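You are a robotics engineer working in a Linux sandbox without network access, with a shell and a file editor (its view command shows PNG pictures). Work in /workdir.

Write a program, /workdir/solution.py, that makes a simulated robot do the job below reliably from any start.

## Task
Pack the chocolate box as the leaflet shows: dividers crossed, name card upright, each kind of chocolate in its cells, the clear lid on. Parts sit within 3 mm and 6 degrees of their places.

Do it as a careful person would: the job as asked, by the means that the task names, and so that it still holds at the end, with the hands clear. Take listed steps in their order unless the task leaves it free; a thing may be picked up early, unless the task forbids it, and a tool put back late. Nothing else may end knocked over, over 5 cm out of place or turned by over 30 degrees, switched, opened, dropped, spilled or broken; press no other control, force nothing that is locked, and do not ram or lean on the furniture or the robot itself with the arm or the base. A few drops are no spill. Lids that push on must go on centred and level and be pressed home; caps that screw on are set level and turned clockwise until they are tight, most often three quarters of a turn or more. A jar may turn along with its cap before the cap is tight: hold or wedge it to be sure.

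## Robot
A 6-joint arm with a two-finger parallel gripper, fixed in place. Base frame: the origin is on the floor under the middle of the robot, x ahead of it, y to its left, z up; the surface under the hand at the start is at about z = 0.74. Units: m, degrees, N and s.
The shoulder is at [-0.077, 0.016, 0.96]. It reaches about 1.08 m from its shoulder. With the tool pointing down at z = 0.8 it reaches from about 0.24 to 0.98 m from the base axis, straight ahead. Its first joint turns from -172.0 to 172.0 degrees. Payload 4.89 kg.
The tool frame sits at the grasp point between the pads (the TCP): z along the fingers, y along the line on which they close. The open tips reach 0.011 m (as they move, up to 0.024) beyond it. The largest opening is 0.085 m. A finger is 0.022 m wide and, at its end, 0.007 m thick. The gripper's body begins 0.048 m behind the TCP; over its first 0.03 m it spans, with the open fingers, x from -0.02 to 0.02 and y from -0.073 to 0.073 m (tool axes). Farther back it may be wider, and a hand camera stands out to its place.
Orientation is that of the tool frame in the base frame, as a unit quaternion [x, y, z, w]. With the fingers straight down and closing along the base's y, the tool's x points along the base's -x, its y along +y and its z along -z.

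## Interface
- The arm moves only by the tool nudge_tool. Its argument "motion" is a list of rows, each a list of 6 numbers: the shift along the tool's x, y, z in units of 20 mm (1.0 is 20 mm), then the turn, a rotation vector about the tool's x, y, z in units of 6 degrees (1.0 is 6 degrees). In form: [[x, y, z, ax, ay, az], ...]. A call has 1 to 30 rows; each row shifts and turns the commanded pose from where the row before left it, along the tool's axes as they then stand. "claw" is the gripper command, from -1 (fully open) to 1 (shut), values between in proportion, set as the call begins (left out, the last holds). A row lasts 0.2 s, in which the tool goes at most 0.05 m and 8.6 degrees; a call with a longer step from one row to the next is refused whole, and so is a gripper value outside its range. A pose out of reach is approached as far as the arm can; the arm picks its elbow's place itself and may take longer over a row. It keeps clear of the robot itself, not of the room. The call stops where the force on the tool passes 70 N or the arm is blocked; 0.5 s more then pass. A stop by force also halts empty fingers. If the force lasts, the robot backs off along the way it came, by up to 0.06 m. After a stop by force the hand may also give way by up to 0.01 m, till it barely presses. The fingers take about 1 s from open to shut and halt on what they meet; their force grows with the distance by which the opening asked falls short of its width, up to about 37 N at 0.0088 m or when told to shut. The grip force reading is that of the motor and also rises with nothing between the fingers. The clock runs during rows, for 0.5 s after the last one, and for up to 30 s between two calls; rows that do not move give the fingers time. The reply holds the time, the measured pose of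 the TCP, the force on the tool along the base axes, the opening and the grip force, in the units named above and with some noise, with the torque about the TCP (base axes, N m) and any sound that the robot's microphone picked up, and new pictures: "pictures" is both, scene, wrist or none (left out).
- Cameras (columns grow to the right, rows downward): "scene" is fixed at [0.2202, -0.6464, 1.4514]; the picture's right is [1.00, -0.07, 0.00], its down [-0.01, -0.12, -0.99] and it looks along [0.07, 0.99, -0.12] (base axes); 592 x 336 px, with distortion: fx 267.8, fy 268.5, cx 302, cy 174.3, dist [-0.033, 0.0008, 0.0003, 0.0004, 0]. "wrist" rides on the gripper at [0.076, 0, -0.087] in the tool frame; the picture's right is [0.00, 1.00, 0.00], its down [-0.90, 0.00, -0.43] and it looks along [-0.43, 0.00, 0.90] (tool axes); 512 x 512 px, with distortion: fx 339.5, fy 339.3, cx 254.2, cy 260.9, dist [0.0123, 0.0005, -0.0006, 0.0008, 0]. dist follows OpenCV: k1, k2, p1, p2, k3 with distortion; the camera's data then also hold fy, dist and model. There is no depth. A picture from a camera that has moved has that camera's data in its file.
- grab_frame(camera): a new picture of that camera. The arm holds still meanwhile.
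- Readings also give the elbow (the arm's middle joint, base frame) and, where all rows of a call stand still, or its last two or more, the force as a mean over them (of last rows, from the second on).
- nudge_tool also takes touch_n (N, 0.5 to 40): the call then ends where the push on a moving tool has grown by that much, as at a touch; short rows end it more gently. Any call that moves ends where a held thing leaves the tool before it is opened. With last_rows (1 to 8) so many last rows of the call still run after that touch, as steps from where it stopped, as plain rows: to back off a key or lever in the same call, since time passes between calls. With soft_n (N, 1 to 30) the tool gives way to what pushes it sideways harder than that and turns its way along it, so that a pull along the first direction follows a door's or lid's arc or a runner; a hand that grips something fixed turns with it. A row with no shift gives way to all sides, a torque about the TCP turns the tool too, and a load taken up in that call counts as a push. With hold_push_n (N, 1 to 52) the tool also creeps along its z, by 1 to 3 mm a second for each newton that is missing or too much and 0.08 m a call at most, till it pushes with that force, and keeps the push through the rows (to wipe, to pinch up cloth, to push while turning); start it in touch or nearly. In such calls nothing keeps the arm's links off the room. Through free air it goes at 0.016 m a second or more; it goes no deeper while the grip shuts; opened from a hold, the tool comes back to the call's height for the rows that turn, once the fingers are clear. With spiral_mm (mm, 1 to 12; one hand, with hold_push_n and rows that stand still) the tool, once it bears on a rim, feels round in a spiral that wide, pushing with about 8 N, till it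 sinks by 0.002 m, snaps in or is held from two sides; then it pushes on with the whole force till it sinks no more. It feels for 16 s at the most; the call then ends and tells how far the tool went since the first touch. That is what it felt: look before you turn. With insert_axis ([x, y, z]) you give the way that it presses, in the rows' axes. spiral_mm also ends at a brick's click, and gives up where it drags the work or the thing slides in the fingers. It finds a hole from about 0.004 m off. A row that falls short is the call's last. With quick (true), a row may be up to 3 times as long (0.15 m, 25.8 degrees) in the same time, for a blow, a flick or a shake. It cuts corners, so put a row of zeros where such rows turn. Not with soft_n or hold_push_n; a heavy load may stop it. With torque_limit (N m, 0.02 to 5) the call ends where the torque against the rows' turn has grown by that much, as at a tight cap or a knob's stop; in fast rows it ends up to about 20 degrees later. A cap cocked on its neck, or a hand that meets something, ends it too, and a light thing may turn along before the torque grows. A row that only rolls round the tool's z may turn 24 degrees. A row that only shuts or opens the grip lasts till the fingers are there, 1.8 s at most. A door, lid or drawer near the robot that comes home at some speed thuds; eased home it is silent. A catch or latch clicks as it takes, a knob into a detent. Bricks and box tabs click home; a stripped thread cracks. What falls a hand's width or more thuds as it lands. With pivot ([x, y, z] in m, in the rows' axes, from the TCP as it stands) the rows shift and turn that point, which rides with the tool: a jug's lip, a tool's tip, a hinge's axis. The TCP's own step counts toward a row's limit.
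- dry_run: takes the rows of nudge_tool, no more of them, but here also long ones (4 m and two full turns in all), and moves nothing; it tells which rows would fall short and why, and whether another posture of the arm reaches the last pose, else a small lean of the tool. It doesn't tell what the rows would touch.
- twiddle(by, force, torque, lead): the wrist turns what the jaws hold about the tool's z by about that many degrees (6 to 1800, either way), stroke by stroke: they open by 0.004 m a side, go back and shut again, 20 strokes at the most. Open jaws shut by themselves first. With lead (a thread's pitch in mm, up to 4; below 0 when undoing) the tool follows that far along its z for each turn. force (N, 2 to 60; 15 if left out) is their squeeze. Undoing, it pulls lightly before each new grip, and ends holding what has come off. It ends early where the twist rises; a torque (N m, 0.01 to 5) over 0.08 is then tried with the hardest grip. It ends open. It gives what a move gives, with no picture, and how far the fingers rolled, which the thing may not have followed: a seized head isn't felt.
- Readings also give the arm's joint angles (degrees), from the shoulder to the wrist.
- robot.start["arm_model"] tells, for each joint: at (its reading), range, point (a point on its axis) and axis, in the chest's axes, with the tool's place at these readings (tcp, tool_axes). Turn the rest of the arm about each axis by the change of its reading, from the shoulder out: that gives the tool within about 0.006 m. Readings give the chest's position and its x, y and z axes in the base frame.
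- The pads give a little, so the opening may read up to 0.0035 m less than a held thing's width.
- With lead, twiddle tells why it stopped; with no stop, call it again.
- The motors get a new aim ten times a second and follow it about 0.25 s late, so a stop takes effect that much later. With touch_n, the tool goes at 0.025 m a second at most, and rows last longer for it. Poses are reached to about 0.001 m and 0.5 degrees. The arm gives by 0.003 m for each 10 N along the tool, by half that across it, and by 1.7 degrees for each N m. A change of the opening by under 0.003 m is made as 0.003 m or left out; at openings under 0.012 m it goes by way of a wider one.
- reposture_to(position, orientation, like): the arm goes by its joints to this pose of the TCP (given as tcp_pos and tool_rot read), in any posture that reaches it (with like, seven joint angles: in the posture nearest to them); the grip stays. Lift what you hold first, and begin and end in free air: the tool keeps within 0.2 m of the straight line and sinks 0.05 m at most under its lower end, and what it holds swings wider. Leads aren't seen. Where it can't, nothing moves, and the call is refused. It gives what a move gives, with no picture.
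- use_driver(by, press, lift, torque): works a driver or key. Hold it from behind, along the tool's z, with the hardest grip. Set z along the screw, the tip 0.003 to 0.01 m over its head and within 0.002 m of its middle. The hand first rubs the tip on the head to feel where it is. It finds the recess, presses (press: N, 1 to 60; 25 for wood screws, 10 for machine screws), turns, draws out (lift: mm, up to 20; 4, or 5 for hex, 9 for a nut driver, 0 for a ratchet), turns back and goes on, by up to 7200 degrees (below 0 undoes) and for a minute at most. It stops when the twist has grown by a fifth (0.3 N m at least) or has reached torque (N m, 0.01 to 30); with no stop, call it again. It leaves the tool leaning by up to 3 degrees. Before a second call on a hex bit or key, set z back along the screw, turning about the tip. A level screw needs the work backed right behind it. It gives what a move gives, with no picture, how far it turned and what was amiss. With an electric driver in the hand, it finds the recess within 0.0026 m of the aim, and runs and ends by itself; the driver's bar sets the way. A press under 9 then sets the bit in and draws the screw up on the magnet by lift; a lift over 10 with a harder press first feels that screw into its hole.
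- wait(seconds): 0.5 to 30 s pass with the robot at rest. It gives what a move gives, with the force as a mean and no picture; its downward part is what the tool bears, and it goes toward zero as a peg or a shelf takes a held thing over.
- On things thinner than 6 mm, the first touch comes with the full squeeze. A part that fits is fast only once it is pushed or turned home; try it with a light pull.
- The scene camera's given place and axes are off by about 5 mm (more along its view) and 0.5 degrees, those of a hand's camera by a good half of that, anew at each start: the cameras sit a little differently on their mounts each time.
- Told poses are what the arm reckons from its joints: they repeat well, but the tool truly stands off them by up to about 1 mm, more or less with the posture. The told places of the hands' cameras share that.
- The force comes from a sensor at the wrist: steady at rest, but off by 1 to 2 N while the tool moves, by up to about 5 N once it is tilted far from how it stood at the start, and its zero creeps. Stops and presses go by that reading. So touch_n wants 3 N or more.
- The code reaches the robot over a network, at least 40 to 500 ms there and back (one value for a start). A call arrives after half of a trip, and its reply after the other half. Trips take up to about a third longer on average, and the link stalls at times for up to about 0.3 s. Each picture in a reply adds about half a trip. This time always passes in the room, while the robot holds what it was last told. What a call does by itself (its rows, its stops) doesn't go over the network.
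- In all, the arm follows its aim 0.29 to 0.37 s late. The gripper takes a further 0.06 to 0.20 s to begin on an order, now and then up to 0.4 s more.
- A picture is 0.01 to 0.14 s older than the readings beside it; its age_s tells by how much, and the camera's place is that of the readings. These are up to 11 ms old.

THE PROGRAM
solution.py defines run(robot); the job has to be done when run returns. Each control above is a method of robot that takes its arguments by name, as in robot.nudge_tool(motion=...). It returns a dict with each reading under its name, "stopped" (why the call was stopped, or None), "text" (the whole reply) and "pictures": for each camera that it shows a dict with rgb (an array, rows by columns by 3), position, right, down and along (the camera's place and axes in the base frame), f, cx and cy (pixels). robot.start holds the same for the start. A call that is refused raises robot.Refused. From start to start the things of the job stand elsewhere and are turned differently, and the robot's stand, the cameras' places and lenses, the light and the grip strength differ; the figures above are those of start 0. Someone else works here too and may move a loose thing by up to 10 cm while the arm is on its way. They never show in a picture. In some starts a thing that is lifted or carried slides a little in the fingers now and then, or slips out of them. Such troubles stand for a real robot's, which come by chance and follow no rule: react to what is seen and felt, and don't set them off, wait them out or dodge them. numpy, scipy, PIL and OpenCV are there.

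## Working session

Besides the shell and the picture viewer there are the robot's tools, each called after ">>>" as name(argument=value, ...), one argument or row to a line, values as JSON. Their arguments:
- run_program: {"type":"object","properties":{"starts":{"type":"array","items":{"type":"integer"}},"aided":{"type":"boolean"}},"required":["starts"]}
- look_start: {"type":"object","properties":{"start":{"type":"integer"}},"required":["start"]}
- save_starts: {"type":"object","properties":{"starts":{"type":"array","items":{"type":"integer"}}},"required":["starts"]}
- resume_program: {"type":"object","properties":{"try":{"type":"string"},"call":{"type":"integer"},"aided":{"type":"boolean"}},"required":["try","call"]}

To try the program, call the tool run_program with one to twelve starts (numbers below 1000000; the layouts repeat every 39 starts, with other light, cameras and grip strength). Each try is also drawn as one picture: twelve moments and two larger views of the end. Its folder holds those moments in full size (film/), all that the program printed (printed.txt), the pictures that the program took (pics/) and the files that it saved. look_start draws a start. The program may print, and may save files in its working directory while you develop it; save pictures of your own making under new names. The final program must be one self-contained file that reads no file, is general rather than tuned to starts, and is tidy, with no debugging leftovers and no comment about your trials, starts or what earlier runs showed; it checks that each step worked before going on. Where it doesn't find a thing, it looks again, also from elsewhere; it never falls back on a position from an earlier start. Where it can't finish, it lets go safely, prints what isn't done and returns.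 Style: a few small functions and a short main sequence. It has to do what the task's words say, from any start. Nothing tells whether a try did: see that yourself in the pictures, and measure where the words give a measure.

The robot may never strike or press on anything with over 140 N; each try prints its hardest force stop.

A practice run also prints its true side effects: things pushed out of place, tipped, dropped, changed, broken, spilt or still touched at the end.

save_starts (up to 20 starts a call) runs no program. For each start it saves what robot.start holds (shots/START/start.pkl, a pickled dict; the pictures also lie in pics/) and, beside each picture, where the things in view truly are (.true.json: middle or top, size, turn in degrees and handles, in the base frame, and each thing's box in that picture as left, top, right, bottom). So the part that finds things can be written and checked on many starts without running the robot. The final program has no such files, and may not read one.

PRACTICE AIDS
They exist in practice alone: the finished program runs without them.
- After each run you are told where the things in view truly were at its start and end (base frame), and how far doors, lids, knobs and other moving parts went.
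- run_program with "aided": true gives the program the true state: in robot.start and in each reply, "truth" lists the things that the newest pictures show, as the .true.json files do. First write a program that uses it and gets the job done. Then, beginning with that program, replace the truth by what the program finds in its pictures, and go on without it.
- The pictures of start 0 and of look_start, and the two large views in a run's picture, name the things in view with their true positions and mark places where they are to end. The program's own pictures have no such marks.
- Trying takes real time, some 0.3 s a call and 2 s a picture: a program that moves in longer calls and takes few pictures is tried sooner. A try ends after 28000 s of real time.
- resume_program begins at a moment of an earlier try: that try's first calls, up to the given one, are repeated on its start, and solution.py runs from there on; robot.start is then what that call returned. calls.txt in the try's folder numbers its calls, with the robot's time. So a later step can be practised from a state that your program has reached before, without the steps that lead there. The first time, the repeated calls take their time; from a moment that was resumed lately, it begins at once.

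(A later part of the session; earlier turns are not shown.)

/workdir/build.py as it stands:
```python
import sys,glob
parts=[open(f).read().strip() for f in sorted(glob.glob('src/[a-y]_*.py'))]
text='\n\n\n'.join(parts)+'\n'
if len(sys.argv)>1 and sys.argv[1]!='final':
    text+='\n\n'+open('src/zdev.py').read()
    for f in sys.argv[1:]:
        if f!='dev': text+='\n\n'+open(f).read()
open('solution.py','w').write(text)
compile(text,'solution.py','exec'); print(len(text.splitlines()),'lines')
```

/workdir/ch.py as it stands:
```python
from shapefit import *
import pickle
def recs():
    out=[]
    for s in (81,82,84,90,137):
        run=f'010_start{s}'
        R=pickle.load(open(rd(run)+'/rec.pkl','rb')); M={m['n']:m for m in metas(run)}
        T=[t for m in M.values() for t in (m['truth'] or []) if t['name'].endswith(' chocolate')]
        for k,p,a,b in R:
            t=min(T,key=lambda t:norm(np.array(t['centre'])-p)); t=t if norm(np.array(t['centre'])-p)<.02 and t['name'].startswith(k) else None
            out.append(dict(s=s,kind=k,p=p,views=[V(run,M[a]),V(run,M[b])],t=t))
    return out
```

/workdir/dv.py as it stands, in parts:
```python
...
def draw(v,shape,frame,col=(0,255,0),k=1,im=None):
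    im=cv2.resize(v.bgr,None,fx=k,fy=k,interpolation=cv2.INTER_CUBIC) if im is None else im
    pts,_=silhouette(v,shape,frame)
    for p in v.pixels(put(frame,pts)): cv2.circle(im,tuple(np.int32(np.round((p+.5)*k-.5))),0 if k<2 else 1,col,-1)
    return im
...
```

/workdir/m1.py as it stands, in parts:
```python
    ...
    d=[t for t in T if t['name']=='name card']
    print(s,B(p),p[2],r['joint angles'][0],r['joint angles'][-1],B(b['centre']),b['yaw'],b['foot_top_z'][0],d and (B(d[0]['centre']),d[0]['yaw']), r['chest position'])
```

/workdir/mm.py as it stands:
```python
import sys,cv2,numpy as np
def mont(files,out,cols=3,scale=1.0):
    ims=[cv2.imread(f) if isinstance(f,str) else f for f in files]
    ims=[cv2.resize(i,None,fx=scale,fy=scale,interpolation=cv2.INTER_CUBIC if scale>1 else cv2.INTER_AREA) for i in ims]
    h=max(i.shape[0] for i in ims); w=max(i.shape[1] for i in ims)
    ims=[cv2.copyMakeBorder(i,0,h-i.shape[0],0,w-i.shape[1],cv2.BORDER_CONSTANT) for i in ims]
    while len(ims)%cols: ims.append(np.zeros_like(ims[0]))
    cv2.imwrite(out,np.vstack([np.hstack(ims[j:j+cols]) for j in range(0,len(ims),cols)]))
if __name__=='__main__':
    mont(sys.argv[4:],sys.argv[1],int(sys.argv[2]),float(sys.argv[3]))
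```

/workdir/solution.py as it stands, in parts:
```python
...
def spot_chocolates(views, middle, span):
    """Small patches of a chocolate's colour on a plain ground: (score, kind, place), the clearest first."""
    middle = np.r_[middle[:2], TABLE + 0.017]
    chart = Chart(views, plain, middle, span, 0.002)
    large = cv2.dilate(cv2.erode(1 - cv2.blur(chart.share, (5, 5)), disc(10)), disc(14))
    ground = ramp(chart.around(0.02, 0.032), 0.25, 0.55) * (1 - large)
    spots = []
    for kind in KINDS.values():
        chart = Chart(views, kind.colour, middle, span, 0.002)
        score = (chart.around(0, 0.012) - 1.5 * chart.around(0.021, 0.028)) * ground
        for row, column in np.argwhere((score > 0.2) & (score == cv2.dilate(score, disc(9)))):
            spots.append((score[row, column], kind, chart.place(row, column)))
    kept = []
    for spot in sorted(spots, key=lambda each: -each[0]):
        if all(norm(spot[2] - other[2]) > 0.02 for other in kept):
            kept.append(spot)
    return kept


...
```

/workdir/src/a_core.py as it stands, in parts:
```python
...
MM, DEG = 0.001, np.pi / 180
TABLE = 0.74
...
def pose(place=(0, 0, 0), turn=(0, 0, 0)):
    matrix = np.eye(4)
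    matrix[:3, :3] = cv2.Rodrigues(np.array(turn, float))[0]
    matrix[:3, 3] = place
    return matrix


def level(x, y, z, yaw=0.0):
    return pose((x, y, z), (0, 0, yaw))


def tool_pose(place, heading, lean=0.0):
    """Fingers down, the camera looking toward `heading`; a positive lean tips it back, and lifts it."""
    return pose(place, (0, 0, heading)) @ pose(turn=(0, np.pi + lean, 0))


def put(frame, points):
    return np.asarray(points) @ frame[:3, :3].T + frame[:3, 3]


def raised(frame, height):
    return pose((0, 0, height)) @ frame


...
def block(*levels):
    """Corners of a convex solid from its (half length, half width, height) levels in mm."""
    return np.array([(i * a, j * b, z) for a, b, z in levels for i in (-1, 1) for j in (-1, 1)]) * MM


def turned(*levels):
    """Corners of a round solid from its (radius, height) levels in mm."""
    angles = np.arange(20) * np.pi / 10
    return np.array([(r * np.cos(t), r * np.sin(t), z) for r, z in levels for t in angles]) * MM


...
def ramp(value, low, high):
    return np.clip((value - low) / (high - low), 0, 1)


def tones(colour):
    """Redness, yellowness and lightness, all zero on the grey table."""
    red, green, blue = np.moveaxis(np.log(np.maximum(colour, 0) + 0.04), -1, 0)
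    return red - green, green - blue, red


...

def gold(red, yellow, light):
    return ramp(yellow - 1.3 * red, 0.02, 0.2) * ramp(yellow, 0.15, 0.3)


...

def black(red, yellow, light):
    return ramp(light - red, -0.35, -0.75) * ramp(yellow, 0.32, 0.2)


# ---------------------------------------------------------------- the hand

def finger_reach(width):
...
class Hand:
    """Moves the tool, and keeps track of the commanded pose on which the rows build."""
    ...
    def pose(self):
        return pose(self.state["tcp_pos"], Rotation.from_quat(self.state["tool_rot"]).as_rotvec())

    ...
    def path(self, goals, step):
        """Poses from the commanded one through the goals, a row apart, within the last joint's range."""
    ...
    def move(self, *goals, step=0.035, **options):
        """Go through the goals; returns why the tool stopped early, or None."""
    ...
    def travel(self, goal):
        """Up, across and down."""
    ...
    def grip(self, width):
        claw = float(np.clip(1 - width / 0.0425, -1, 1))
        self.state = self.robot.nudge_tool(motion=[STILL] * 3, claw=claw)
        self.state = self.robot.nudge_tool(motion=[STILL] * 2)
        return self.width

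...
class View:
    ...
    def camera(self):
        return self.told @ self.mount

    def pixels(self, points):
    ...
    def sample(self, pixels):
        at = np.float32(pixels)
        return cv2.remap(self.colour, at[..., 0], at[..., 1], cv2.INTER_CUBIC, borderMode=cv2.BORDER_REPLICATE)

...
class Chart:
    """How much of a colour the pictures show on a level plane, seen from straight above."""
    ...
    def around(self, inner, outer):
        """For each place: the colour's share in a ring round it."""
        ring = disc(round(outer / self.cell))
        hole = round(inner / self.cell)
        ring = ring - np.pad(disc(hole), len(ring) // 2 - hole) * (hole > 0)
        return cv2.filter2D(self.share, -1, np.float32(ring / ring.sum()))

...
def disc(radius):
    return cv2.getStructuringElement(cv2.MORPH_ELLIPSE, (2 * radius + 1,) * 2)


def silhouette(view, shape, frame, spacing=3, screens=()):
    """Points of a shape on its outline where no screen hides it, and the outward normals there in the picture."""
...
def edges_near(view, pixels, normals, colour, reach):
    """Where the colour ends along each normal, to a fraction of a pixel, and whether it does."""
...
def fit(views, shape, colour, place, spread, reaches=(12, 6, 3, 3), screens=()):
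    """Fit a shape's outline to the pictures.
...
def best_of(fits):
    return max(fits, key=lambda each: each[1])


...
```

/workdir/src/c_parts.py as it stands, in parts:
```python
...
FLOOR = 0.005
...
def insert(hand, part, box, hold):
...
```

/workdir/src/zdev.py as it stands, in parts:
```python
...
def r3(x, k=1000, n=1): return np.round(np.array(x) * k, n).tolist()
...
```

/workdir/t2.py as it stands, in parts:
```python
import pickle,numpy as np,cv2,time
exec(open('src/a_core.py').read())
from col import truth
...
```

View /workdir/tmp/m.png

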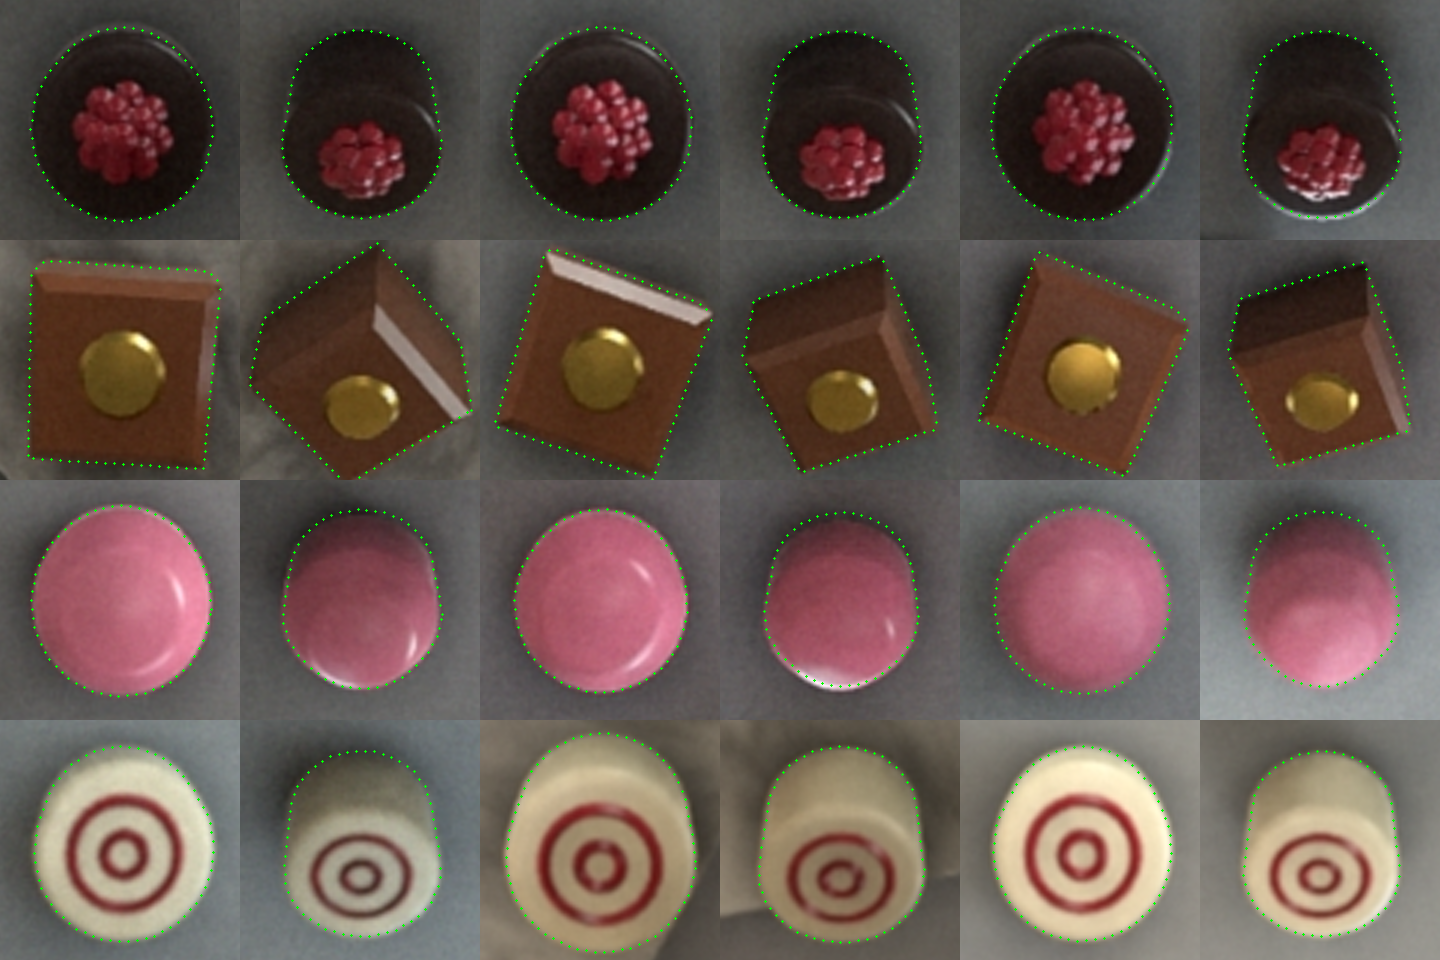

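```bash
cd /workdir && cat > tmp/a.py <<'E'
import sys; sys.path.insert(0,'/workdir')
from ch import *
R=recs()
# colours of the marks
for k,z,rad in (('dark',25,5),('milk',22,3.5),('white',21,8)):
    print(k)
    for r in [r for r in R if r['kind']==k and r['t'] and r['t']['tilt']==0][::2]:
        F=level(*r['t']['centre'][:2],r['t']['foot_top_z'][0])
        o=[]
        for v in r['views']:
            pts=turned((rad,z),(rad*.6,z),(rad*.3,z))
            T=np.array(tones(v.sample(v.pixels(put(F,pts))[None])))[:,0]
            body=np.array(tones(v.sample(v.pixels(put(F,turned((10.5,21))))[None])))[:,0]
            o+= [np.percentile(T,[25,75],axis=1).T.round(2).tolist(), np.median(body,1).round(2).tolist()]
        print(r['s'],*o[2:])
E
python tmp/a.py | sed 's/0000[0-9]*//g;s/9999[0-9]*//g' | cut -c1-200
```

```text
dark
81 [[0.8, 1.11], [-0.18, -0.1], [0.02, 0.24]] [0.25, 0.14, -0.86]
81 [[0.68, 1.18], [-0.18, -0.1], [0.05, 0.4]] [0.21, 0.05, -0.75]
82 [[0.91, 1.29], [-0.22, -0.11], [0.01, 0.25]] [0.25, 0.12, -0.92]
82 [[0.61, 0.99], [-0.13, -0.06], [-0.05, 0.27]] [0.31, 0.15, -0.8]
84 [[0.92, 1.21], [-0.22, -0.14], [-0.2, -0.0]] [0.17, 0.00, -0.85]
84 [[0.92, 1.18], [-0.2, -0.15], [-0.25, -0.06]] [0.2, 0.03, -0.95]
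90 [[0.82, 1.18], [-0.18, -0.12], [-0.12, 0.04]] [0.15, 0.02, -0.79]
90 [[0.88, 1.26], [-0.2, -0.14], [-0.11, 0.05]] [0.12, 0.02, -0.75]
137 [[1.03, 1.23], [-0.18, -0.13], [-0.24, -0.07]] [0.25, 0.11, -1.07]
milk
81 [[0.27, 0.29], [0.94, 0.99], [0.19, 0.21]] [0.47, 0.36, -0.14]
82 [[0.25, 0.27], [0.9, 0.96], [0.22, 0.36]] [0.49, 0.38, 0.0]
82 [[0.25, 0.28], [0.87, 0.95], [0.19, 0.37]] [0.49, 0.40, -0.03]
84 [[0.24, 0.28], [0.78, 0.88], [-0.09, 0.12]] [0.46, 0.34, -0.31]
84 [[0.23, 0.26], [0.8, 0.87], [-0.14, 0.03]] [0.47, 0.34, -0.31]
90 [[0.25, 0.28], [0.9, 0.97], [-0.1, -0.03]] [0.43, 0.31, -0.43]
137 [[0.25, 0.29], [0.86, 0.93], [-0.02, 0.15]] [0.43, 0.28, -0.09]
137 [[0.26, 0.27], [0.88, 0.96], [-0.13, 0.01]] [0.51, 0.44, -0.34]
white
84 [[0.1, 0.33], [0.08, 0.11], [-0.23, 0.18]] [0.05, 0.10, 0.3]
90 [[0.13, 0.44], [0.11, 0.14], [-0.0, 0.31]] [0.07, 0.14, 0.41]
```

```bash
cd /workdir && python - <<'E'
s=open('src/a_core.py').read()
s=s.replace('''def gold(red''','''def berry(red, yellow, light):
    return ramp(red - yellow, 0.2, 0.45)


def gold(red''')
open('src/a_core.py','w').write(s)
E
cat > src/d_sweets.py <<'E'
# ---------------------------------------------------------------- chocolates: seeing them

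SLAB = 0.01
MIDDLE = pose((0, 0, 0.0105))


class Kind:
    """A kind of chocolate: its frame is at the middle of its base."""

    def __init__(self, name, colour, body, trim=None, trim_radius=0):
        self.name, self.colour, self.shape = name, colour, [body]
        self.trim, self.trim_points = trim, turned(*[(trim_radius * part, 21.5) for part in (0.3, 0.65, 1)])
        self.square = name == "milk"


DARK = Kind("dark", black, turned((13.3, 0), (13.5, 19.5), (12.3, 21)), berry, 6)
MILK = Kind("milk", brown, block((12.4, 12.4, 0), (12.5, 12.5, 19.8), (11, 11, 21)), gold, 4)
PINK = Kind("pink", rosy, turned((13.4, 0), (13.6, 15), (8.5, 24.2)))
WHITE = Kind("white", cream, turned((13.4, 0), (13.5, 20), (12.8, 20.7)), berry, 8.5)
KINDS = [DARK, MILK, PINK, WHITE]


def tilt_of(frame):
    return np.arccos(np.clip(frame[2, 2], -1, 1))


def covers(thing, place, half_sides):
    return thing.pose is not None and (np.abs(put(inv(thing.pose), place)[:2]) < np.array(half_sides) * MM).all()


def spot_chocolates(views, middle, span):
    """Small patches of a chocolate's colour on a plain ground: (score, kind, place), the clearest first."""
    middle = np.r_[middle[:2], TABLE + 0.017]
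    chart = Chart(views, plain, middle, span, 0.002)
    large = cv2.dilate(cv2.erode(1 - cv2.blur(chart.share, (5, 5)), disc(10)), disc(14))
    ground = ramp(chart.around(0.02, 0.032), 0.25, 0.55) * (1 - large)
    spots = []
    for kind in KINDS:
        chart = Chart(views, kind.colour, middle, span, 0.002)
        score = (chart.around(0, 0.012) - 1.5 * chart.around(0.021, 0.028)) * ground
        for row, column in np.argwhere((score > 0.2) & (score == cv2.dilate(score, disc(9)))):
            spots.append((score[row, column], kind, chart.place(row, column)))
    kept = []
    for spot in sorted(spots, key=lambda each: -each[0]):
        if all(norm(spot[2] - other[2]) > 0.02 for other in kept):
            kept.append(spot)
    return kept


def trim_score(views, kind, frame):
    """From -1 to 1: whether the decoration shows wherever this pose turns the top to a camera."""
    if kind.trim is None:
        return 0.0
    points, scores = put(frame, kind.trim_points), []
    for view in views:
        sight = view.camera[:3, 3] - points[0]
        share = np.percentile(kind.trim(*tones(view.sample(view.pixels(points)[None]))), 85)
        scores.append(ramp(frame[:3, 2] @ sight / norm(sight), 0.05, 0.3) * (2 * share - 1))
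    return np.mean(scores)


def fit_chocolate(views, kind, guess, tipping=0.0, reaches=(10, 5, 3)):
    """A chocolate's pose near a guess, and how well it fits; `tipping` is how far its tilt may stray."""
    def place(numbers, _=None):
        return guess @ MIDDLE @ pose(numbers[:3], numbers[3:]) @ inv(MIDDLE)

    spread = [0.005] * 3 + [tipping + 1e-6] * 2 + [0.3 if kind.square else 1e-6]
    numbers, match = fit(views, kind.shape, kind.colour, place, spread, reaches)
    return place(numbers), match + 0.25 * min(trim_score(views, kind, place(numbers)), 0.2)


def lie_of(views, kind, place):
    """How the chocolate at about this place stands or lies."""
    def guesses(tilt, turns):
        return [level(*place[:2], TABLE + 0.014, turn * DEG) @ pose(turn=(0, tilt * DEG, 0)) @ inv(MIDDLE) for turn in turns]

    upright = best_of(fit_chocolate(views, kind, each) for each in guesses(0, (0, 30, 60) if kind.square else (0,)))
    tipped = guesses(20, range(0, 360, 90)) + guesses(100, range(0, 360, 30)) + guesses(180, (0, 45))
    frame, match = best_of(fit_chocolate(views, kind, each, 0.3, (10, 5)) for each in tipped)
    tipped = fit_chocolate(views, kind, frame, 0.3, (4, 3))
    return upright, tipped
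E
cat > tmp/a.py <<'E'
import sys; sys.path.insert(0,'/workdir')
from ch import *
R=recs(); K={k.name:k for k in KINDS}
for i,r in enumerate(R):
    t0=time.time(); k=K[r['kind']]; (U,mu),(F,m)=lie_of(r['views'],k,r['p']); t=r['t']
    print(i,r['kind'],f"up z{U[2,3]*1000-740:.1f} {mu:.2f} | tilt {tilt_of(F)/DEG:.0f} dir {np.degrees(np.arctan2(F[1,2],F[0,2])):.0f} zc {put(F,(0,0,.0105))[2]*1000-740:.1f} {m:.2f} | true",t and (t['tilt'],round(t['foot_top_z'][0]*1000-740)),f'{time.time()-t0:.1f}s')
E
python tmp/a.py
```

```text
0 dark up z-0.4 0.86 | tilt 4 dir -147 zc 9.7 0.93 | true (0, 0) 0.9s
1 dark up z-0.6 0.85 | tilt 5 dir -147 zc 9.1 0.91 | true (0, 0) 0.9s
2 dark up z-1.6 0.81 | tilt 5 dir -122 zc 8.8 0.86 | true (0, 0) 0.9s
3 dark up z0.9 0.53 | tilt 175 dir 59 zc 8.2 0.69 | true (0, 0) 1.0s
4 milk up z10.6 0.94 | tilt 1 dir 77 zc 21.4 0.93 | true (0, 10) 1.0s
5 milk up z0.6 1.03 | tilt 103 dir 60 zc 11.6 0.92 | true (0, 0) 1.0s
6 milk up z1.8 0.17 | tilt 97 dir 123 zc 14.2 0.73 | true (90, 0) 0.9s
7 pink up z0.4 0.91 | tilt 179 dir 32 zc 6.8 0.97 | true (0, 0) 0.7s
8 pink up z0.7 0.90 | tilt 7 dir -173 zc 11.8 1.00 | true None 0.7s
9 white up z0.7 1.05 | tilt 1 dir 122 zc 11.3 1.05 | true None 0.9s
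10 white up z0.4 1.03 | tilt 179 dir -64 zc 10.3 0.98 | true None 0.8s
11 dark up z-0.2 0.83 | tilt 4 dir 169 zc 9.8 0.90 | true (0, 0) 0.8s
12 dark up z10.0 0.73 | tilt 5 dir 164 zc 19.9 0.82 | true (0, 10) 0.8s
13 dark up z0.8 0.83 | tilt 4 dir -175 zc 11.5 0.90 | true (0, 0) 0.7s
14 dark up z-1.2 0.22 | tilt 90 dir -85 zc 13.0 0.50 | true (91, -4) 0.9s
15 milk up z0.8 0.99 | tilt 179 dir -130 zc 10.1 0.94 | true (0, 0) 0.9s
16 milk up z0.7 0.93 | tilt 4 dir -139 zc 10.7 0.99 | true (0, 0) 1.0s
17 milk up z1.1 0.80 | tilt 4 dir -144 zc 11.0 0.84 | true (0, 0) 1.0s
18 milk up z1.3 1.05 | tilt 179 dir 47 zc 10.8 1.00 | true (0, 0) 0.8s
19 pink up z1.5 0.83 | tilt 9 dir -177 zc 11.6 0.92 | true (0, 0) 0.9s
20 pink up z1.3 0.92 | tilt 178 dir -23 zc 7.4 1.00 | true None 0.9s
21 white up z1.8 1.01 | tilt 1 dir 146 zc 12.4 1.02 | true None 0.8s
22 white up z11.6 0.97 | tilt 0 dir 132 zc 22.1 0.99 | true None 0.9s
23 dark up z-0.2 1.04 | tilt 0 dir 67 zc 10.3 1.03 | true (0, 0) 0.9s
24 dark up z6.5 0.53 | tilt 14 dir -108 zc 15.2 0.59 | true (0, 0) 0.9s
25 dark up z0.0 0.99 | tilt 1 dir -156 zc 10.7 1.00 | true (0, 0) 0.8s
26 dark up z9.6 0.93 | tilt 5 dir -119 zc 19.4 1.04 | true (0, 10) 0.9s
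27 milk up z0.4 1.02 | tilt 178 dir -19 zc 10.2 0.97 | true (0, 0) 1.0s
28 milk up z0.2 1.04 | tilt 0 dir 24 zc 10.6 1.05 | true (0, 0) 1.0s
29 milk up z5.2 0.29 | tilt 92 dir 8 zc 12.3 0.93 | true (90, 0) 1.0s
30 milk up z9.9 0.95 | tilt 179 dir 43 zc 19.2 0.92 | true (0, 10) 1.0s
31 pink up z0.4 0.91 | tilt 179 dir 70 zc 6.4 0.91 | true (0, 0) 0.8s
32 pink up z3.7 0.46 | tilt 117 dir -92 zc 14.4 0.78 | true (118, -7) 0.9s
33 white up z-0.4 0.23 | tilt 90 dir 85 zc 13.7 0.84 | true (91, -5) 0.9s
34 white up z0.3 0.89 | tilt 1 dir -135 zc 10.8 0.88 | true (0, 0) 0.9s
35 dark up z0.1 0.92 | tilt 1 dir 14 zc 10.5 0.92 | true (0, 0) 0.9s
36 dark up z-0.7 0.74 | tilt 3 dir -111 zc 10.2 0.78 | true (0, 0) 0.9s
37 dark up z9.7 0.90 | tilt 3 dir -116 zc 19.6 0.97 | true (0, 10) 0.9s
38 dark up z-1.3 0.78 | tilt 3 dir -96 zc 9.2 0.82 | true (0, 0) 0.9s
39 milk up z-0.3 0.26 | tilt 96 dir 114 zc 12.8 0.94 | true (90, 0) 1.0s
40 milk up z-0.2 1.05 | tilt 179 dir 65 zc 9.4 0.99 | true (0, 0) 1.0s
41 milk up z-0.1 1.03 | tilt 178 dir -164 zc 9.1 0.97 | true (0, 0) 1.0s
42 milk up z-0.2 1.05 | tilt 179 dir -164 zc 9.2 0.98 | true (0, 0) 1.1s
43 pink up z0.9 1.00 | tilt 179 dir 22 zc 6.6 1.00 | true (0, 0) 0.8s
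44 pink up z0.3 0.96 | tilt 5 dir -133 zc 11.0 1.00 | true (0, 0) 0.8s
45 white up z10.4 1.03 | tilt 0 dir -84 zc 21.0 1.03 | true (0, 10) 0.9s
46 white up z0.6 1.01 | tilt 0 dir 61 zc 11.1 1.02 | true (0, 0) 0.9s
47 dark up z0.8 0.68 | tilt 3 dir -60 zc 11.2 0.69 | true (0, 0) 0.9s
48 dark up z-0.3 0.82 | tilt 2 dir -165 zc 10.6 0.84 | true (0, 0) 0.9s
49 dark up z-2.3 0.16 | tilt 101 dir 43 zc 9.1 0.48 | true (91, -5) 0.9s
50 dark up z0.5 0.81 | tilt 1 dir 176 zc 11.0 0.80 | true (0, 0) 0.9s
51 milk up z0.9 0.96 | tilt 179 dir -61 zc 10.3 0.89 | true (0, 0) 1.0s
52 milk up z10.9 0.92 | tilt 1 dir 39 zc 21.5 0.91 | true (0, 10) 1.0s
53 milk up z0.6 0.93 | tilt 3 dir 178 zc 10.7 1.05 | true (0, 0) 1.0s
54 milk up z0.2 0.99 | tilt 179 dir 128 zc 9.6 0.95 | true (0, 0) 1.0s
55 pink up z5.3 0.68 | tilt 19 dir 46 zc 15.9 0.81 | true (30, -3) 0.9s
56 pink up z10.1 0.95 | tilt 5 dir -138 zc 20.9 0.99 | true None 0.8s
57 white up z1.0 0.87 | tilt 179 dir 87 zc 10.6 0.79 | true None 1.0s
58 white up z11.0 1.01 | tilt 1 dir 178 zc 21.5 1.01 | true None 0.8s
```

```bash
cd /workdir && cat > tmp/b.py <<'E'
import sys; sys.path.insert(0,'/workdir')
from ch import *
R=recs(); K={k.name:k for k in KINDS}; ims=[]
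def crop(im,c): return cv2.copyMakeBorder(im,120,120,120,120,0)[c[1]:c[1]+240,c[0]:c[0]+240]
for i in map(int,sys.argv[1:]):
    r=R[i]; k=K[r['kind']]; F,m=best_of(lie_of(r['views'],k,r['p'])) if i not in (3,24,47,36) else lie_of(r['views'],k,r['p'])[0]
    for v in r['views']:
        c=np.int32(v.pixels(put(F,(0,0,.01)))*2.5); im=draw(v,k.shape,F,k=2.5)
        pts,nr=silhouette(v,k.shape,F); f,g=edges_near(v,v.pixels(put(F,pts)),nr,k.colour,3)
        for p,ok in zip(f,g): cv2.circle(im,tuple(np.int32((p+.5)*2.5)),1,(0,0,255) if ok else (255,0,0),-1)
        ims+=[crop(im,c)]
    ims+=[crop(cv2.cvtColor(cv2.resize(np.uint8(k.colour(*v.tones)*255),None,fx=2.5,fy=2.5),cv2.COLOR_GRAY2BGR),c)]
mont(ims,'tmp/m.png',6,1)
E
python tmp/b.py 3 14 24 47 49 36 55 6
```

```text
(no output)
```

View /workdir/tmp/m.png

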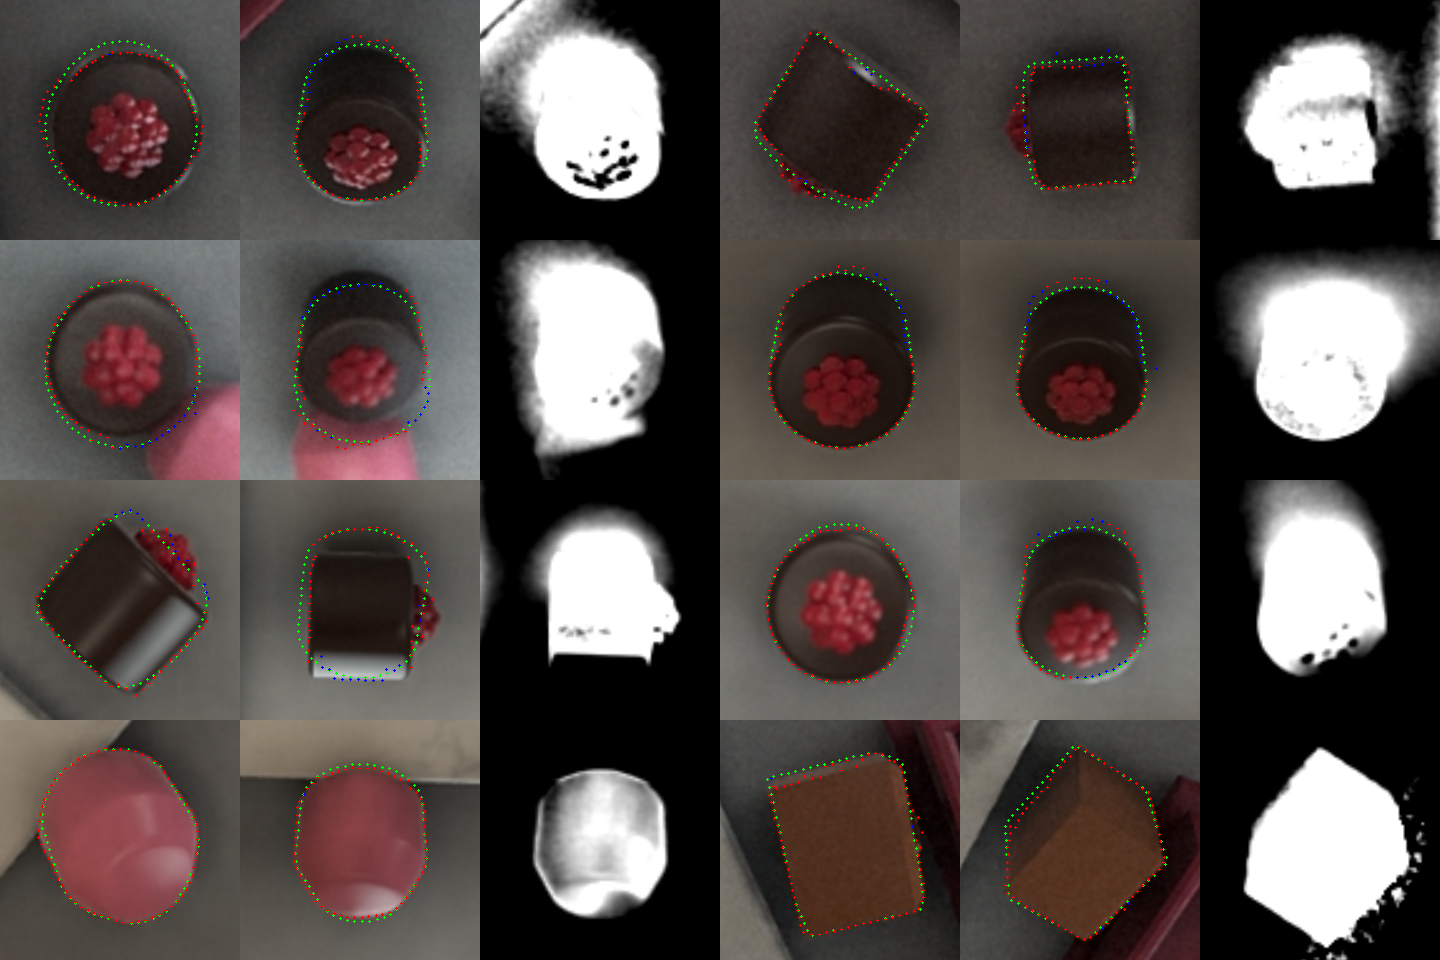

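```bash
cd /workdir && python - <<'E'
s=open('src/a_core.py').read()
s=s.replace('''def black(red, yellow, light):
    return ramp(light - red, -0.35, -0.75) * ramp(yellow, 0.32, 0.2)''','''def black(red, yellow, light):
    return ramp(light - red, -0.35, -0.75) * ramp(yellow, 0.32, 0.2)


def sombre(red, yellow, light):
    return np.minimum(red, 0.3) + np.clip(np.minimum(red, 0.3) - light, -0.1, 2) - 1.5 * ramp(red, 0.35, 0.8)''')
open('src/a_core.py','w').write(s)
s=open('src/d_sweets.py').read()
s=s.replace('''    def __init__(self, name, colour, body, trim=None, trim_radius=0):
        self.name, self.colour, self.shape = name, colour, [body]
        self.trim, self.trim_points = trim, turned(*[(trim_radius * part, 21.5) for part in (0.3, 0.65, 1)])''','''    def __init__(self, name, colour, edge, body, trim=None, trim_radius=0):
        self.name, self.colour, self.edge, self.shape = name, colour, edge, [body]
        self.trim, self.trim_points = trim, turned(*[(trim_radius * part, 21.5) for part in (0.3, 0.65, 1)])''')
s=s.replace('"dark", black,','"dark", black, sombre,').replace('"milk", brown,','"milk", brown, brown,').replace('"pink", rosy,','"pink", rosy, rosy,').replace('"white", cream,','"white", cream, cream,')
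a=s.index('def trim_score'); 
s=s[:a]+'''def trim_score(views, kind, frame):
    """From -1 to 1: whether the decoration shows wherever this pose turns the top to a camera."""
    if kind.trim is None:
        return 0.0
    points, scores = put(frame, kind.trim_points), []
    for view in views:
        sight = view.camera[:3, 3] - points[0]
        share = np.percentile(kind.trim(*tones(view.sample(view.pixels(points)[None]))), 85)
        scores.append(ramp(frame[:3, 2] @ sight / norm(sight), 0.05, 0.3) * (2 * share - 1))
    return np.mean(scores)


def lowest(kind, frame):
    return put(frame, kind.shape[0])[:, 2].min()


def fit_chocolate(views, kind, guess, tipping=0.0, reaches=(10, 5, 3)):
    """A chocolate's pose near a guess, and how well it fits; `tipping` is how far its tilt may stray."""
    def place(numbers, _=None):
        return guess @ MIDDLE @ pose(numbers[:3], numbers[3:]) @ inv(MIDDLE)

    spread = [0.005] * 3 + [tipping + 1e-6] * 2 + [0.3 if kind.square else 1e-6]
    numbers, match = fit(views, kind.shape, kind.edge, place, spread, reaches)
    frame = place(numbers)
    afloat = np.abs(lowest(kind, frame) - TABLE - np.array([0, FLOOR, SLAB])).min()
    return frame, match + 0.2 * trim_score(views, kind, frame) - 0.3 * ramp(afloat, 0.002, 0.006)


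def lie_of(views, kind, place):
    """How the chocolate at about this place stands or lies."""
    def guesses(tilt, turns):
        return [level(*place[:2], TABLE + 0.014, turn * DEG) @ pose(turn=(0, tilt * DEG, 0)) @ inv(MIDDLE) for turn in turns]

    upright = best_of(fit_chocolate(views, kind, each) for each in guesses(0, (0, 30, 60) if kind.square else (0,)))
    tipped = guesses(25, range(0, 360, 60)) + guesses(100, range(0, 360, 30)) + guesses(180, (0, 45))
    frame, match = best_of(fit_chocolate(views, kind, each, 0.3) for each in tipped)
    tipped = fit_chocolate(views, kind, frame, 0.3, (4, 3))
    return upright, tipped
'''
open('src/d_sweets.py','w').write(s)
E
python tmp/a.py; sed -i 's/nr,k.colour,3/nr,k.edge,3/; s/np.uint8(k.colour(\*v.tones)\*255)/np.uint8(np.clip(k.edge(*v.tones)*150,0,255))/' tmp/b.py; python tmp/b.py 3 14 24 47 49 36 55 32
```

```text
0 dark up z-0.4 1.00 | tilt 4 dir -142 zc 9.7 1.07 | true (0, 0) 1.4s
1 dark up z-0.7 0.99 | tilt 4 dir -145 zc 9.2 1.04 | true (0, 0) 1.4s
2 dark up z-1.5 0.99 | tilt 6 dir -112 zc 8.6 0.97 | true (0, 0) 1.3s
3 dark up z-1.5 0.91 | tilt 5 dir -133 zc 9.1 0.99 | true (0, 0) 1.4s
4 milk up z10.6 1.09 | tilt 1 dir 78 zc 21.4 1.07 | true (0, 10) 1.5s
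5 milk up z0.6 1.18 | tilt 1 dir 157 zc 11.1 1.19 | true (0, 0) 1.4s
6 milk up z1.8 0.22 | tilt 97 dir 123 zc 14.2 0.76 | true (90, 0) 1.6s
7 pink up z0.4 0.91 | tilt 7 dir -125 zc 11.2 0.96 | true (0, 0) 1.3s
8 pink up z0.7 0.90 | tilt 8 dir -171 zc 11.8 0.99 | true None 1.3s
9 white up z0.7 1.20 | tilt 1 dir 126 zc 11.3 1.19 | true None 1.4s
10 white up z0.4 1.18 | tilt 1 dir 101 zc 11.0 1.18 | true None 1.4s
11 dark up z-0.1 0.97 | tilt 5 dir 176 zc 9.8 1.06 | true (0, 0) 1.4s
12 dark up z10.1 0.96 | tilt 4 dir 171 zc 19.9 1.04 | true (0, 10) 1.3s
13 dark up z0.7 1.02 | tilt 5 dir -171 zc 11.7 1.09 | true (0, 0) 1.4s
14 dark up z-0.0 0.21 | tilt 87 dir -86 zc 12.6 0.59 | true (91, -4) 1.5s
15 milk up z0.8 1.14 | tilt 1 dir 51 zc 11.3 1.14 | true (0, 0) 1.5s
16 milk up z0.7 1.08 | tilt 2 dir -152 zc 11.1 1.10 | true (0, 0) 1.5s
17 milk up z1.1 0.95 | tilt 4 dir -144 zc 11.0 1.00 | true (0, 0) 1.6s
18 milk up z1.3 1.20 | tilt 1 dir -124 zc 11.8 1.20 | true (0, 0) 1.4s
19 pink up z1.5 0.83 | tilt 10 dir 175 zc 11.8 0.94 | true (0, 0) 1.4s
20 pink up z1.3 0.92 | tilt 2 dir -175 zc 12.0 0.98 | true None 1.4s
21 white up z1.8 1.16 | tilt 0 dir 146 zc 12.4 1.16 | true None 1.3s
22 white up z11.6 1.12 | tilt 0 dir 14 zc 22.1 1.15 | true None 1.4s
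23 dark up z-0.2 1.16 | tilt 1 dir -129 zc 10.3 1.17 | true (0, 0) 1.3s
24 dark up z0.1 1.08 | tilt 2 dir -130 zc 10.4 1.11 | true (0, 0) 1.4s
25 dark up z0.1 1.11 | tilt 4 dir -134 zc 10.1 1.20 | true (0, 0) 1.3s
26 dark up z9.7 1.09 | tilt 5 dir -118 zc 19.5 1.18 | true (0, 10) 1.4s
27 milk up z0.4 1.17 | tilt 1 dir 154 zc 11.1 1.17 | true (0, 0) 1.4s
28 milk up z0.2 1.19 | tilt 0 dir 35 zc 10.6 1.19 | true (0, 0) 1.5s
29 milk up z5.2 0.34 | tilt 91 dir 8 zc 12.3 0.92 | true (90, 0) 1.6s
30 milk up z9.9 1.10 | tilt 0 dir -177 zc 20.3 1.10 | true (0, 10) 1.5s
31 pink up z0.4 0.91 | tilt 0 dir -59 zc 11.0 0.91 | true (0, 0) 1.2s
32 pink up z3.7 0.46 | tilt 117 dir -93 zc 14.4 0.78 | true (118, -7) 1.4s
33 white up z-0.4 0.28 | tilt 90 dir 85 zc 13.6 0.82 | true (91, -5) 1.5s
34 white up z0.3 0.97 | tilt 1 dir -165 zc 10.9 0.95 | true (0, 0) 1.3s
35 dark up z0.1 1.09 | tilt 0 dir -45 zc 10.5 1.13 | true (0, 0) 1.3s
36 dark up z0.1 1.00 | tilt 4 dir -97 zc 9.5 1.14 | true (0, 0) 1.4s
37 dark up z9.8 1.00 | tilt 3 dir -108 zc 19.6 1.12 | true (0, 10) 1.4s
38 dark up z-0.7 1.06 | tilt 4 dir -91 zc 8.9 1.09 | true (0, 0) 1.3s
39 milk up z-0.3 0.31 | tilt 96 dir 114 zc 12.8 0.94 | true (90, 0) 1.5s
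40 milk up z-0.2 1.20 | tilt 1 dir -170 zc 10.4 1.20 | true (0, 0) 1.4s
41 milk up z-0.1 1.18 | tilt 2 dir 16 zc 10.1 1.18 | true (0, 0) 1.4s
42 milk up z-0.2 1.20 | tilt 1 dir 31 zc 10.3 1.18 | true (0, 0) 1.4s
43 pink up z0.9 1.00 | tilt 2 dir -103 zc 11.4 1.00 | true (0, 0) 1.2s
44 pink up z0.3 0.96 | tilt 5 dir -131 zc 11.0 0.99 | true (0, 0) 1.2s
45 white up z10.4 1.18 | tilt 179 dir 60 zc 20.1 0.99 | true (0, 10) 1.4s
46 white up z0.6 1.16 | tilt 0 dir 69 zc 11.1 1.18 | true (0, 0) 1.3s
47 dark up z0.8 1.11 | tilt 1 dir -111 zc 11.2 1.11 | true (0, 0) 1.3s
48 dark up z0.5 1.05 | tilt 4 dir -155 zc 10.2 1.15 | true (0, 0) 1.3s
49 dark up z-9.4 -0.18 | tilt 94 dir 136 zc 15.6 0.80 | true (91, -5) 1.5s
50 dark up z0.6 1.02 | tilt 4 dir -168 zc 10.5 1.13 | true (0, 0) 1.3s
51 milk up z0.9 1.11 | tilt 1 dir 101 zc 11.3 1.10 | true (0, 0) 1.5s
52 milk up z10.9 1.07 | tilt 1 dir 38 zc 21.5 1.06 | true (0, 10) 1.5s
53 milk up z0.6 1.08 | tilt 3 dir 178 zc 10.7 1.20 | true (0, 0) 1.5s
54 milk up z0.2 1.14 | tilt 1 dir -23 zc 10.7 1.14 | true (0, 0) 1.5s
55 pink up z5.3 0.68 | tilt 22 dir 53 zc 15.6 0.81 | true (30, -3) 1.4s
56 pink up z10.1 0.95 | tilt 4 dir -136 zc 20.9 0.99 | true None 1.2s
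57 white up z1.0 1.02 | tilt 2 dir 21 zc 11.5 1.01 | true None 1.5s
58 white up z11.0 1.16 | tilt 1 dir 176 zc 21.5 1.16 | true None 1.3s
```

View /workdir/tmp/m.png

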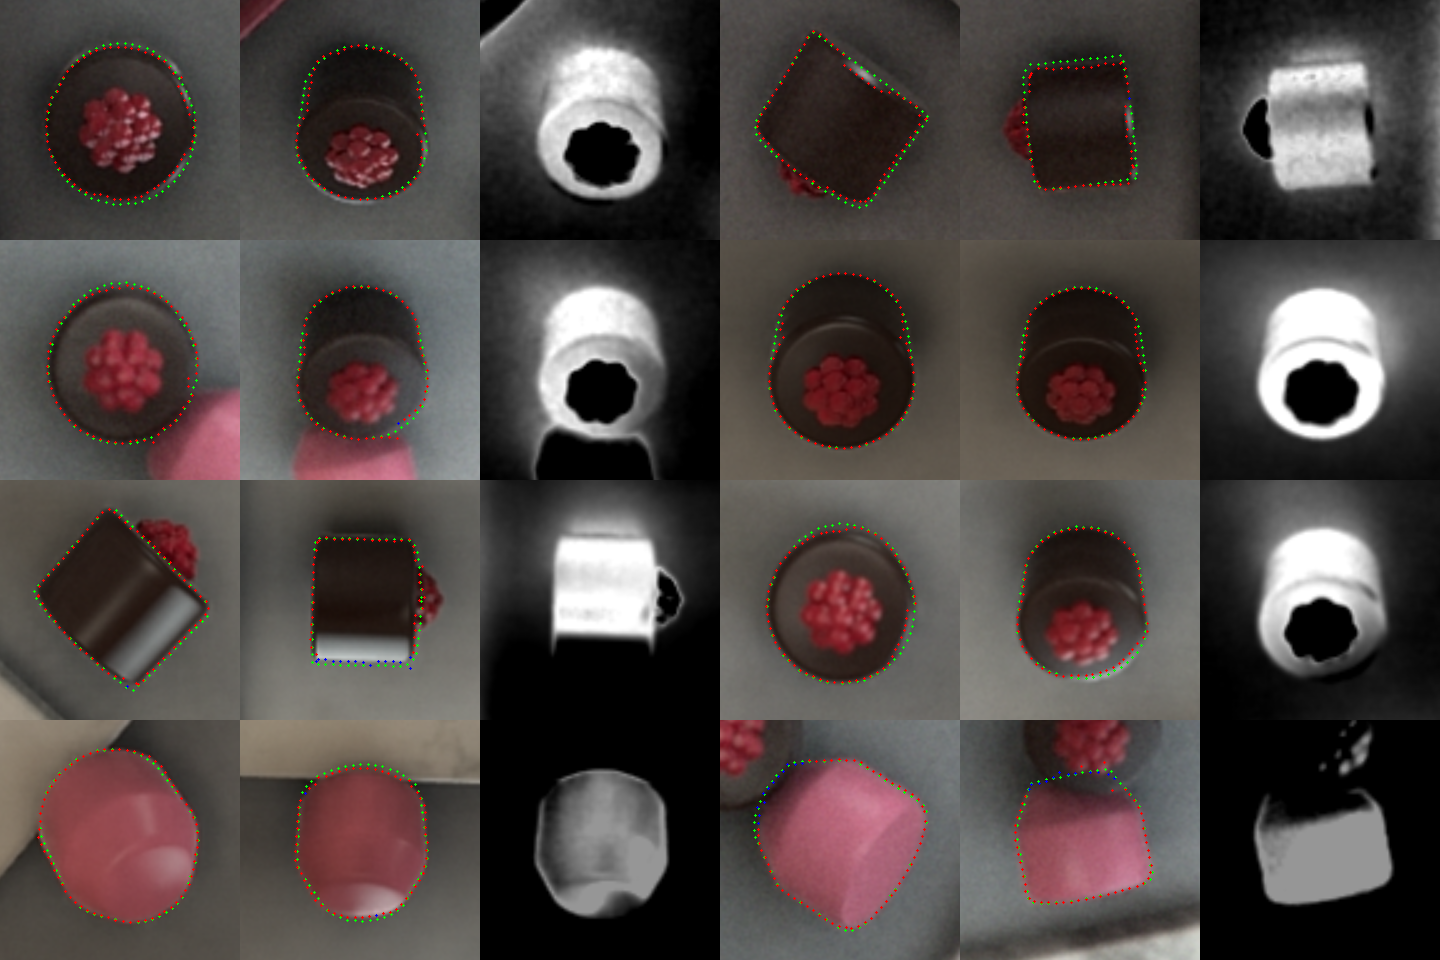

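```bash
cd /workdir && ls runs/010_start81/film | head -20; python -c "
import cv2,glob
from mm import mont
F=sorted(glob.glob('runs/010_start81/film/*'))+sorted(glob.glob('runs/010_start90/film/*'))
print(cv2.imread(F[0]).shape)
mont([F[i] for i in (3,6,9,11,17,21)],'tmp/m.png',3,.8)"
```

```text
00_0s.png
01_29s.png
02_47s.png
03_82s.png
04_108s.png
05_130s.png
06_166s.png
07_201s.png
08_250s.png
09_311s.png
10_364s.png
11_442s.png
(400, 640, 3)
```

View /workdir/tmp/m.png

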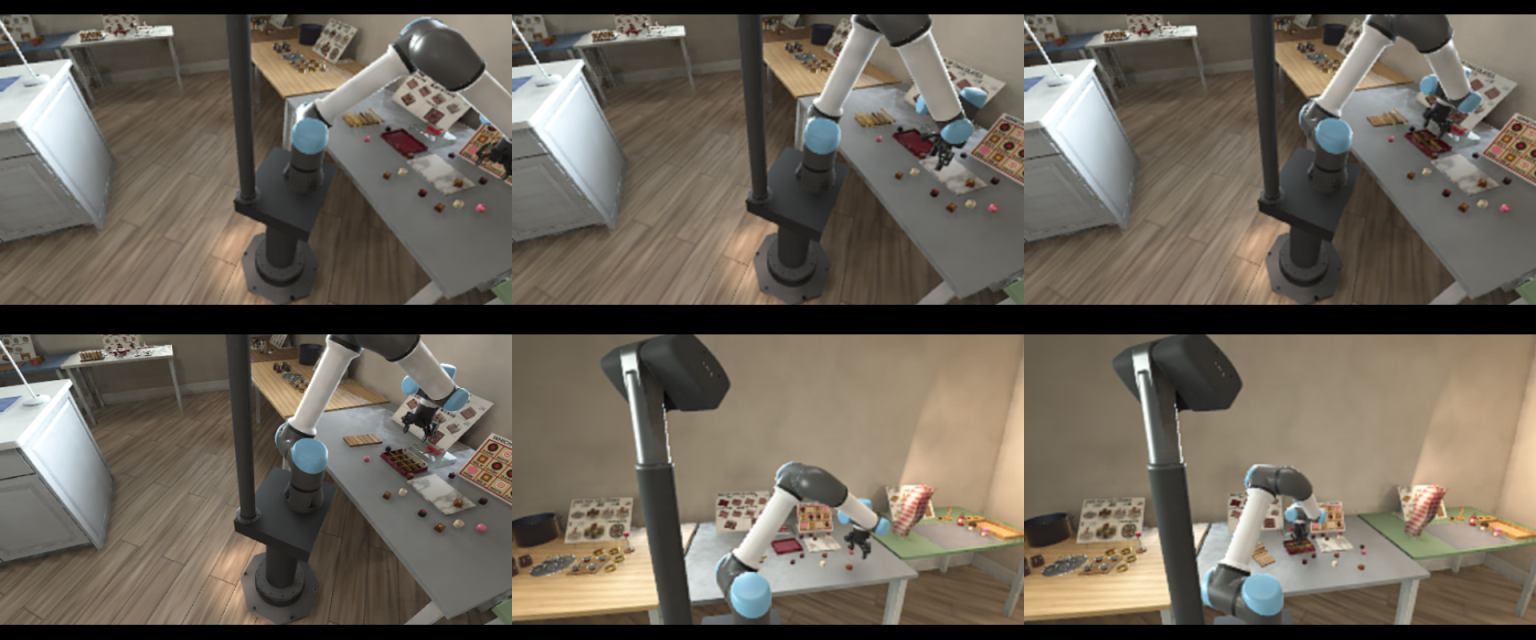

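```bash
cd /workdir && cat > tmp/T.py <<'E'
def TEST(robot):
    hand = Hand(robot); hand.grip(.03)
    for xy, L in (((.80,.06),[(-25,0),(-35,0),(-45,0),(-55,0),(-40,25),(-40,-25),(-25,30)]),((.70,-.04),[(45,0),(60,0),(70,0),(0,45)])):
        for lean, roll in L:
            g = tool_pose((*xy, TABLE+.12), 45*DEG, lean*DEG) @ pose(turn=(roll*DEG,0,0))
            hand.travel(g); hand.move(raised(g,-.03))
            s = hand.move(raised(g,-.115), step=.003, touch_n=4)
            T = hand.pose; F=np.array(hand.state['contact_force']); M=np.array(hand.state['wrist_torque'])
            print(lean, roll, 'h', r3(T[2,3]-TABLE), 'n', r3(-T[2,:3],1,3), F, M, str(s)[:30])
            hand.move(raised(g,.03))
E
python build.py tmp/T.py
```

```text
828 lines
```

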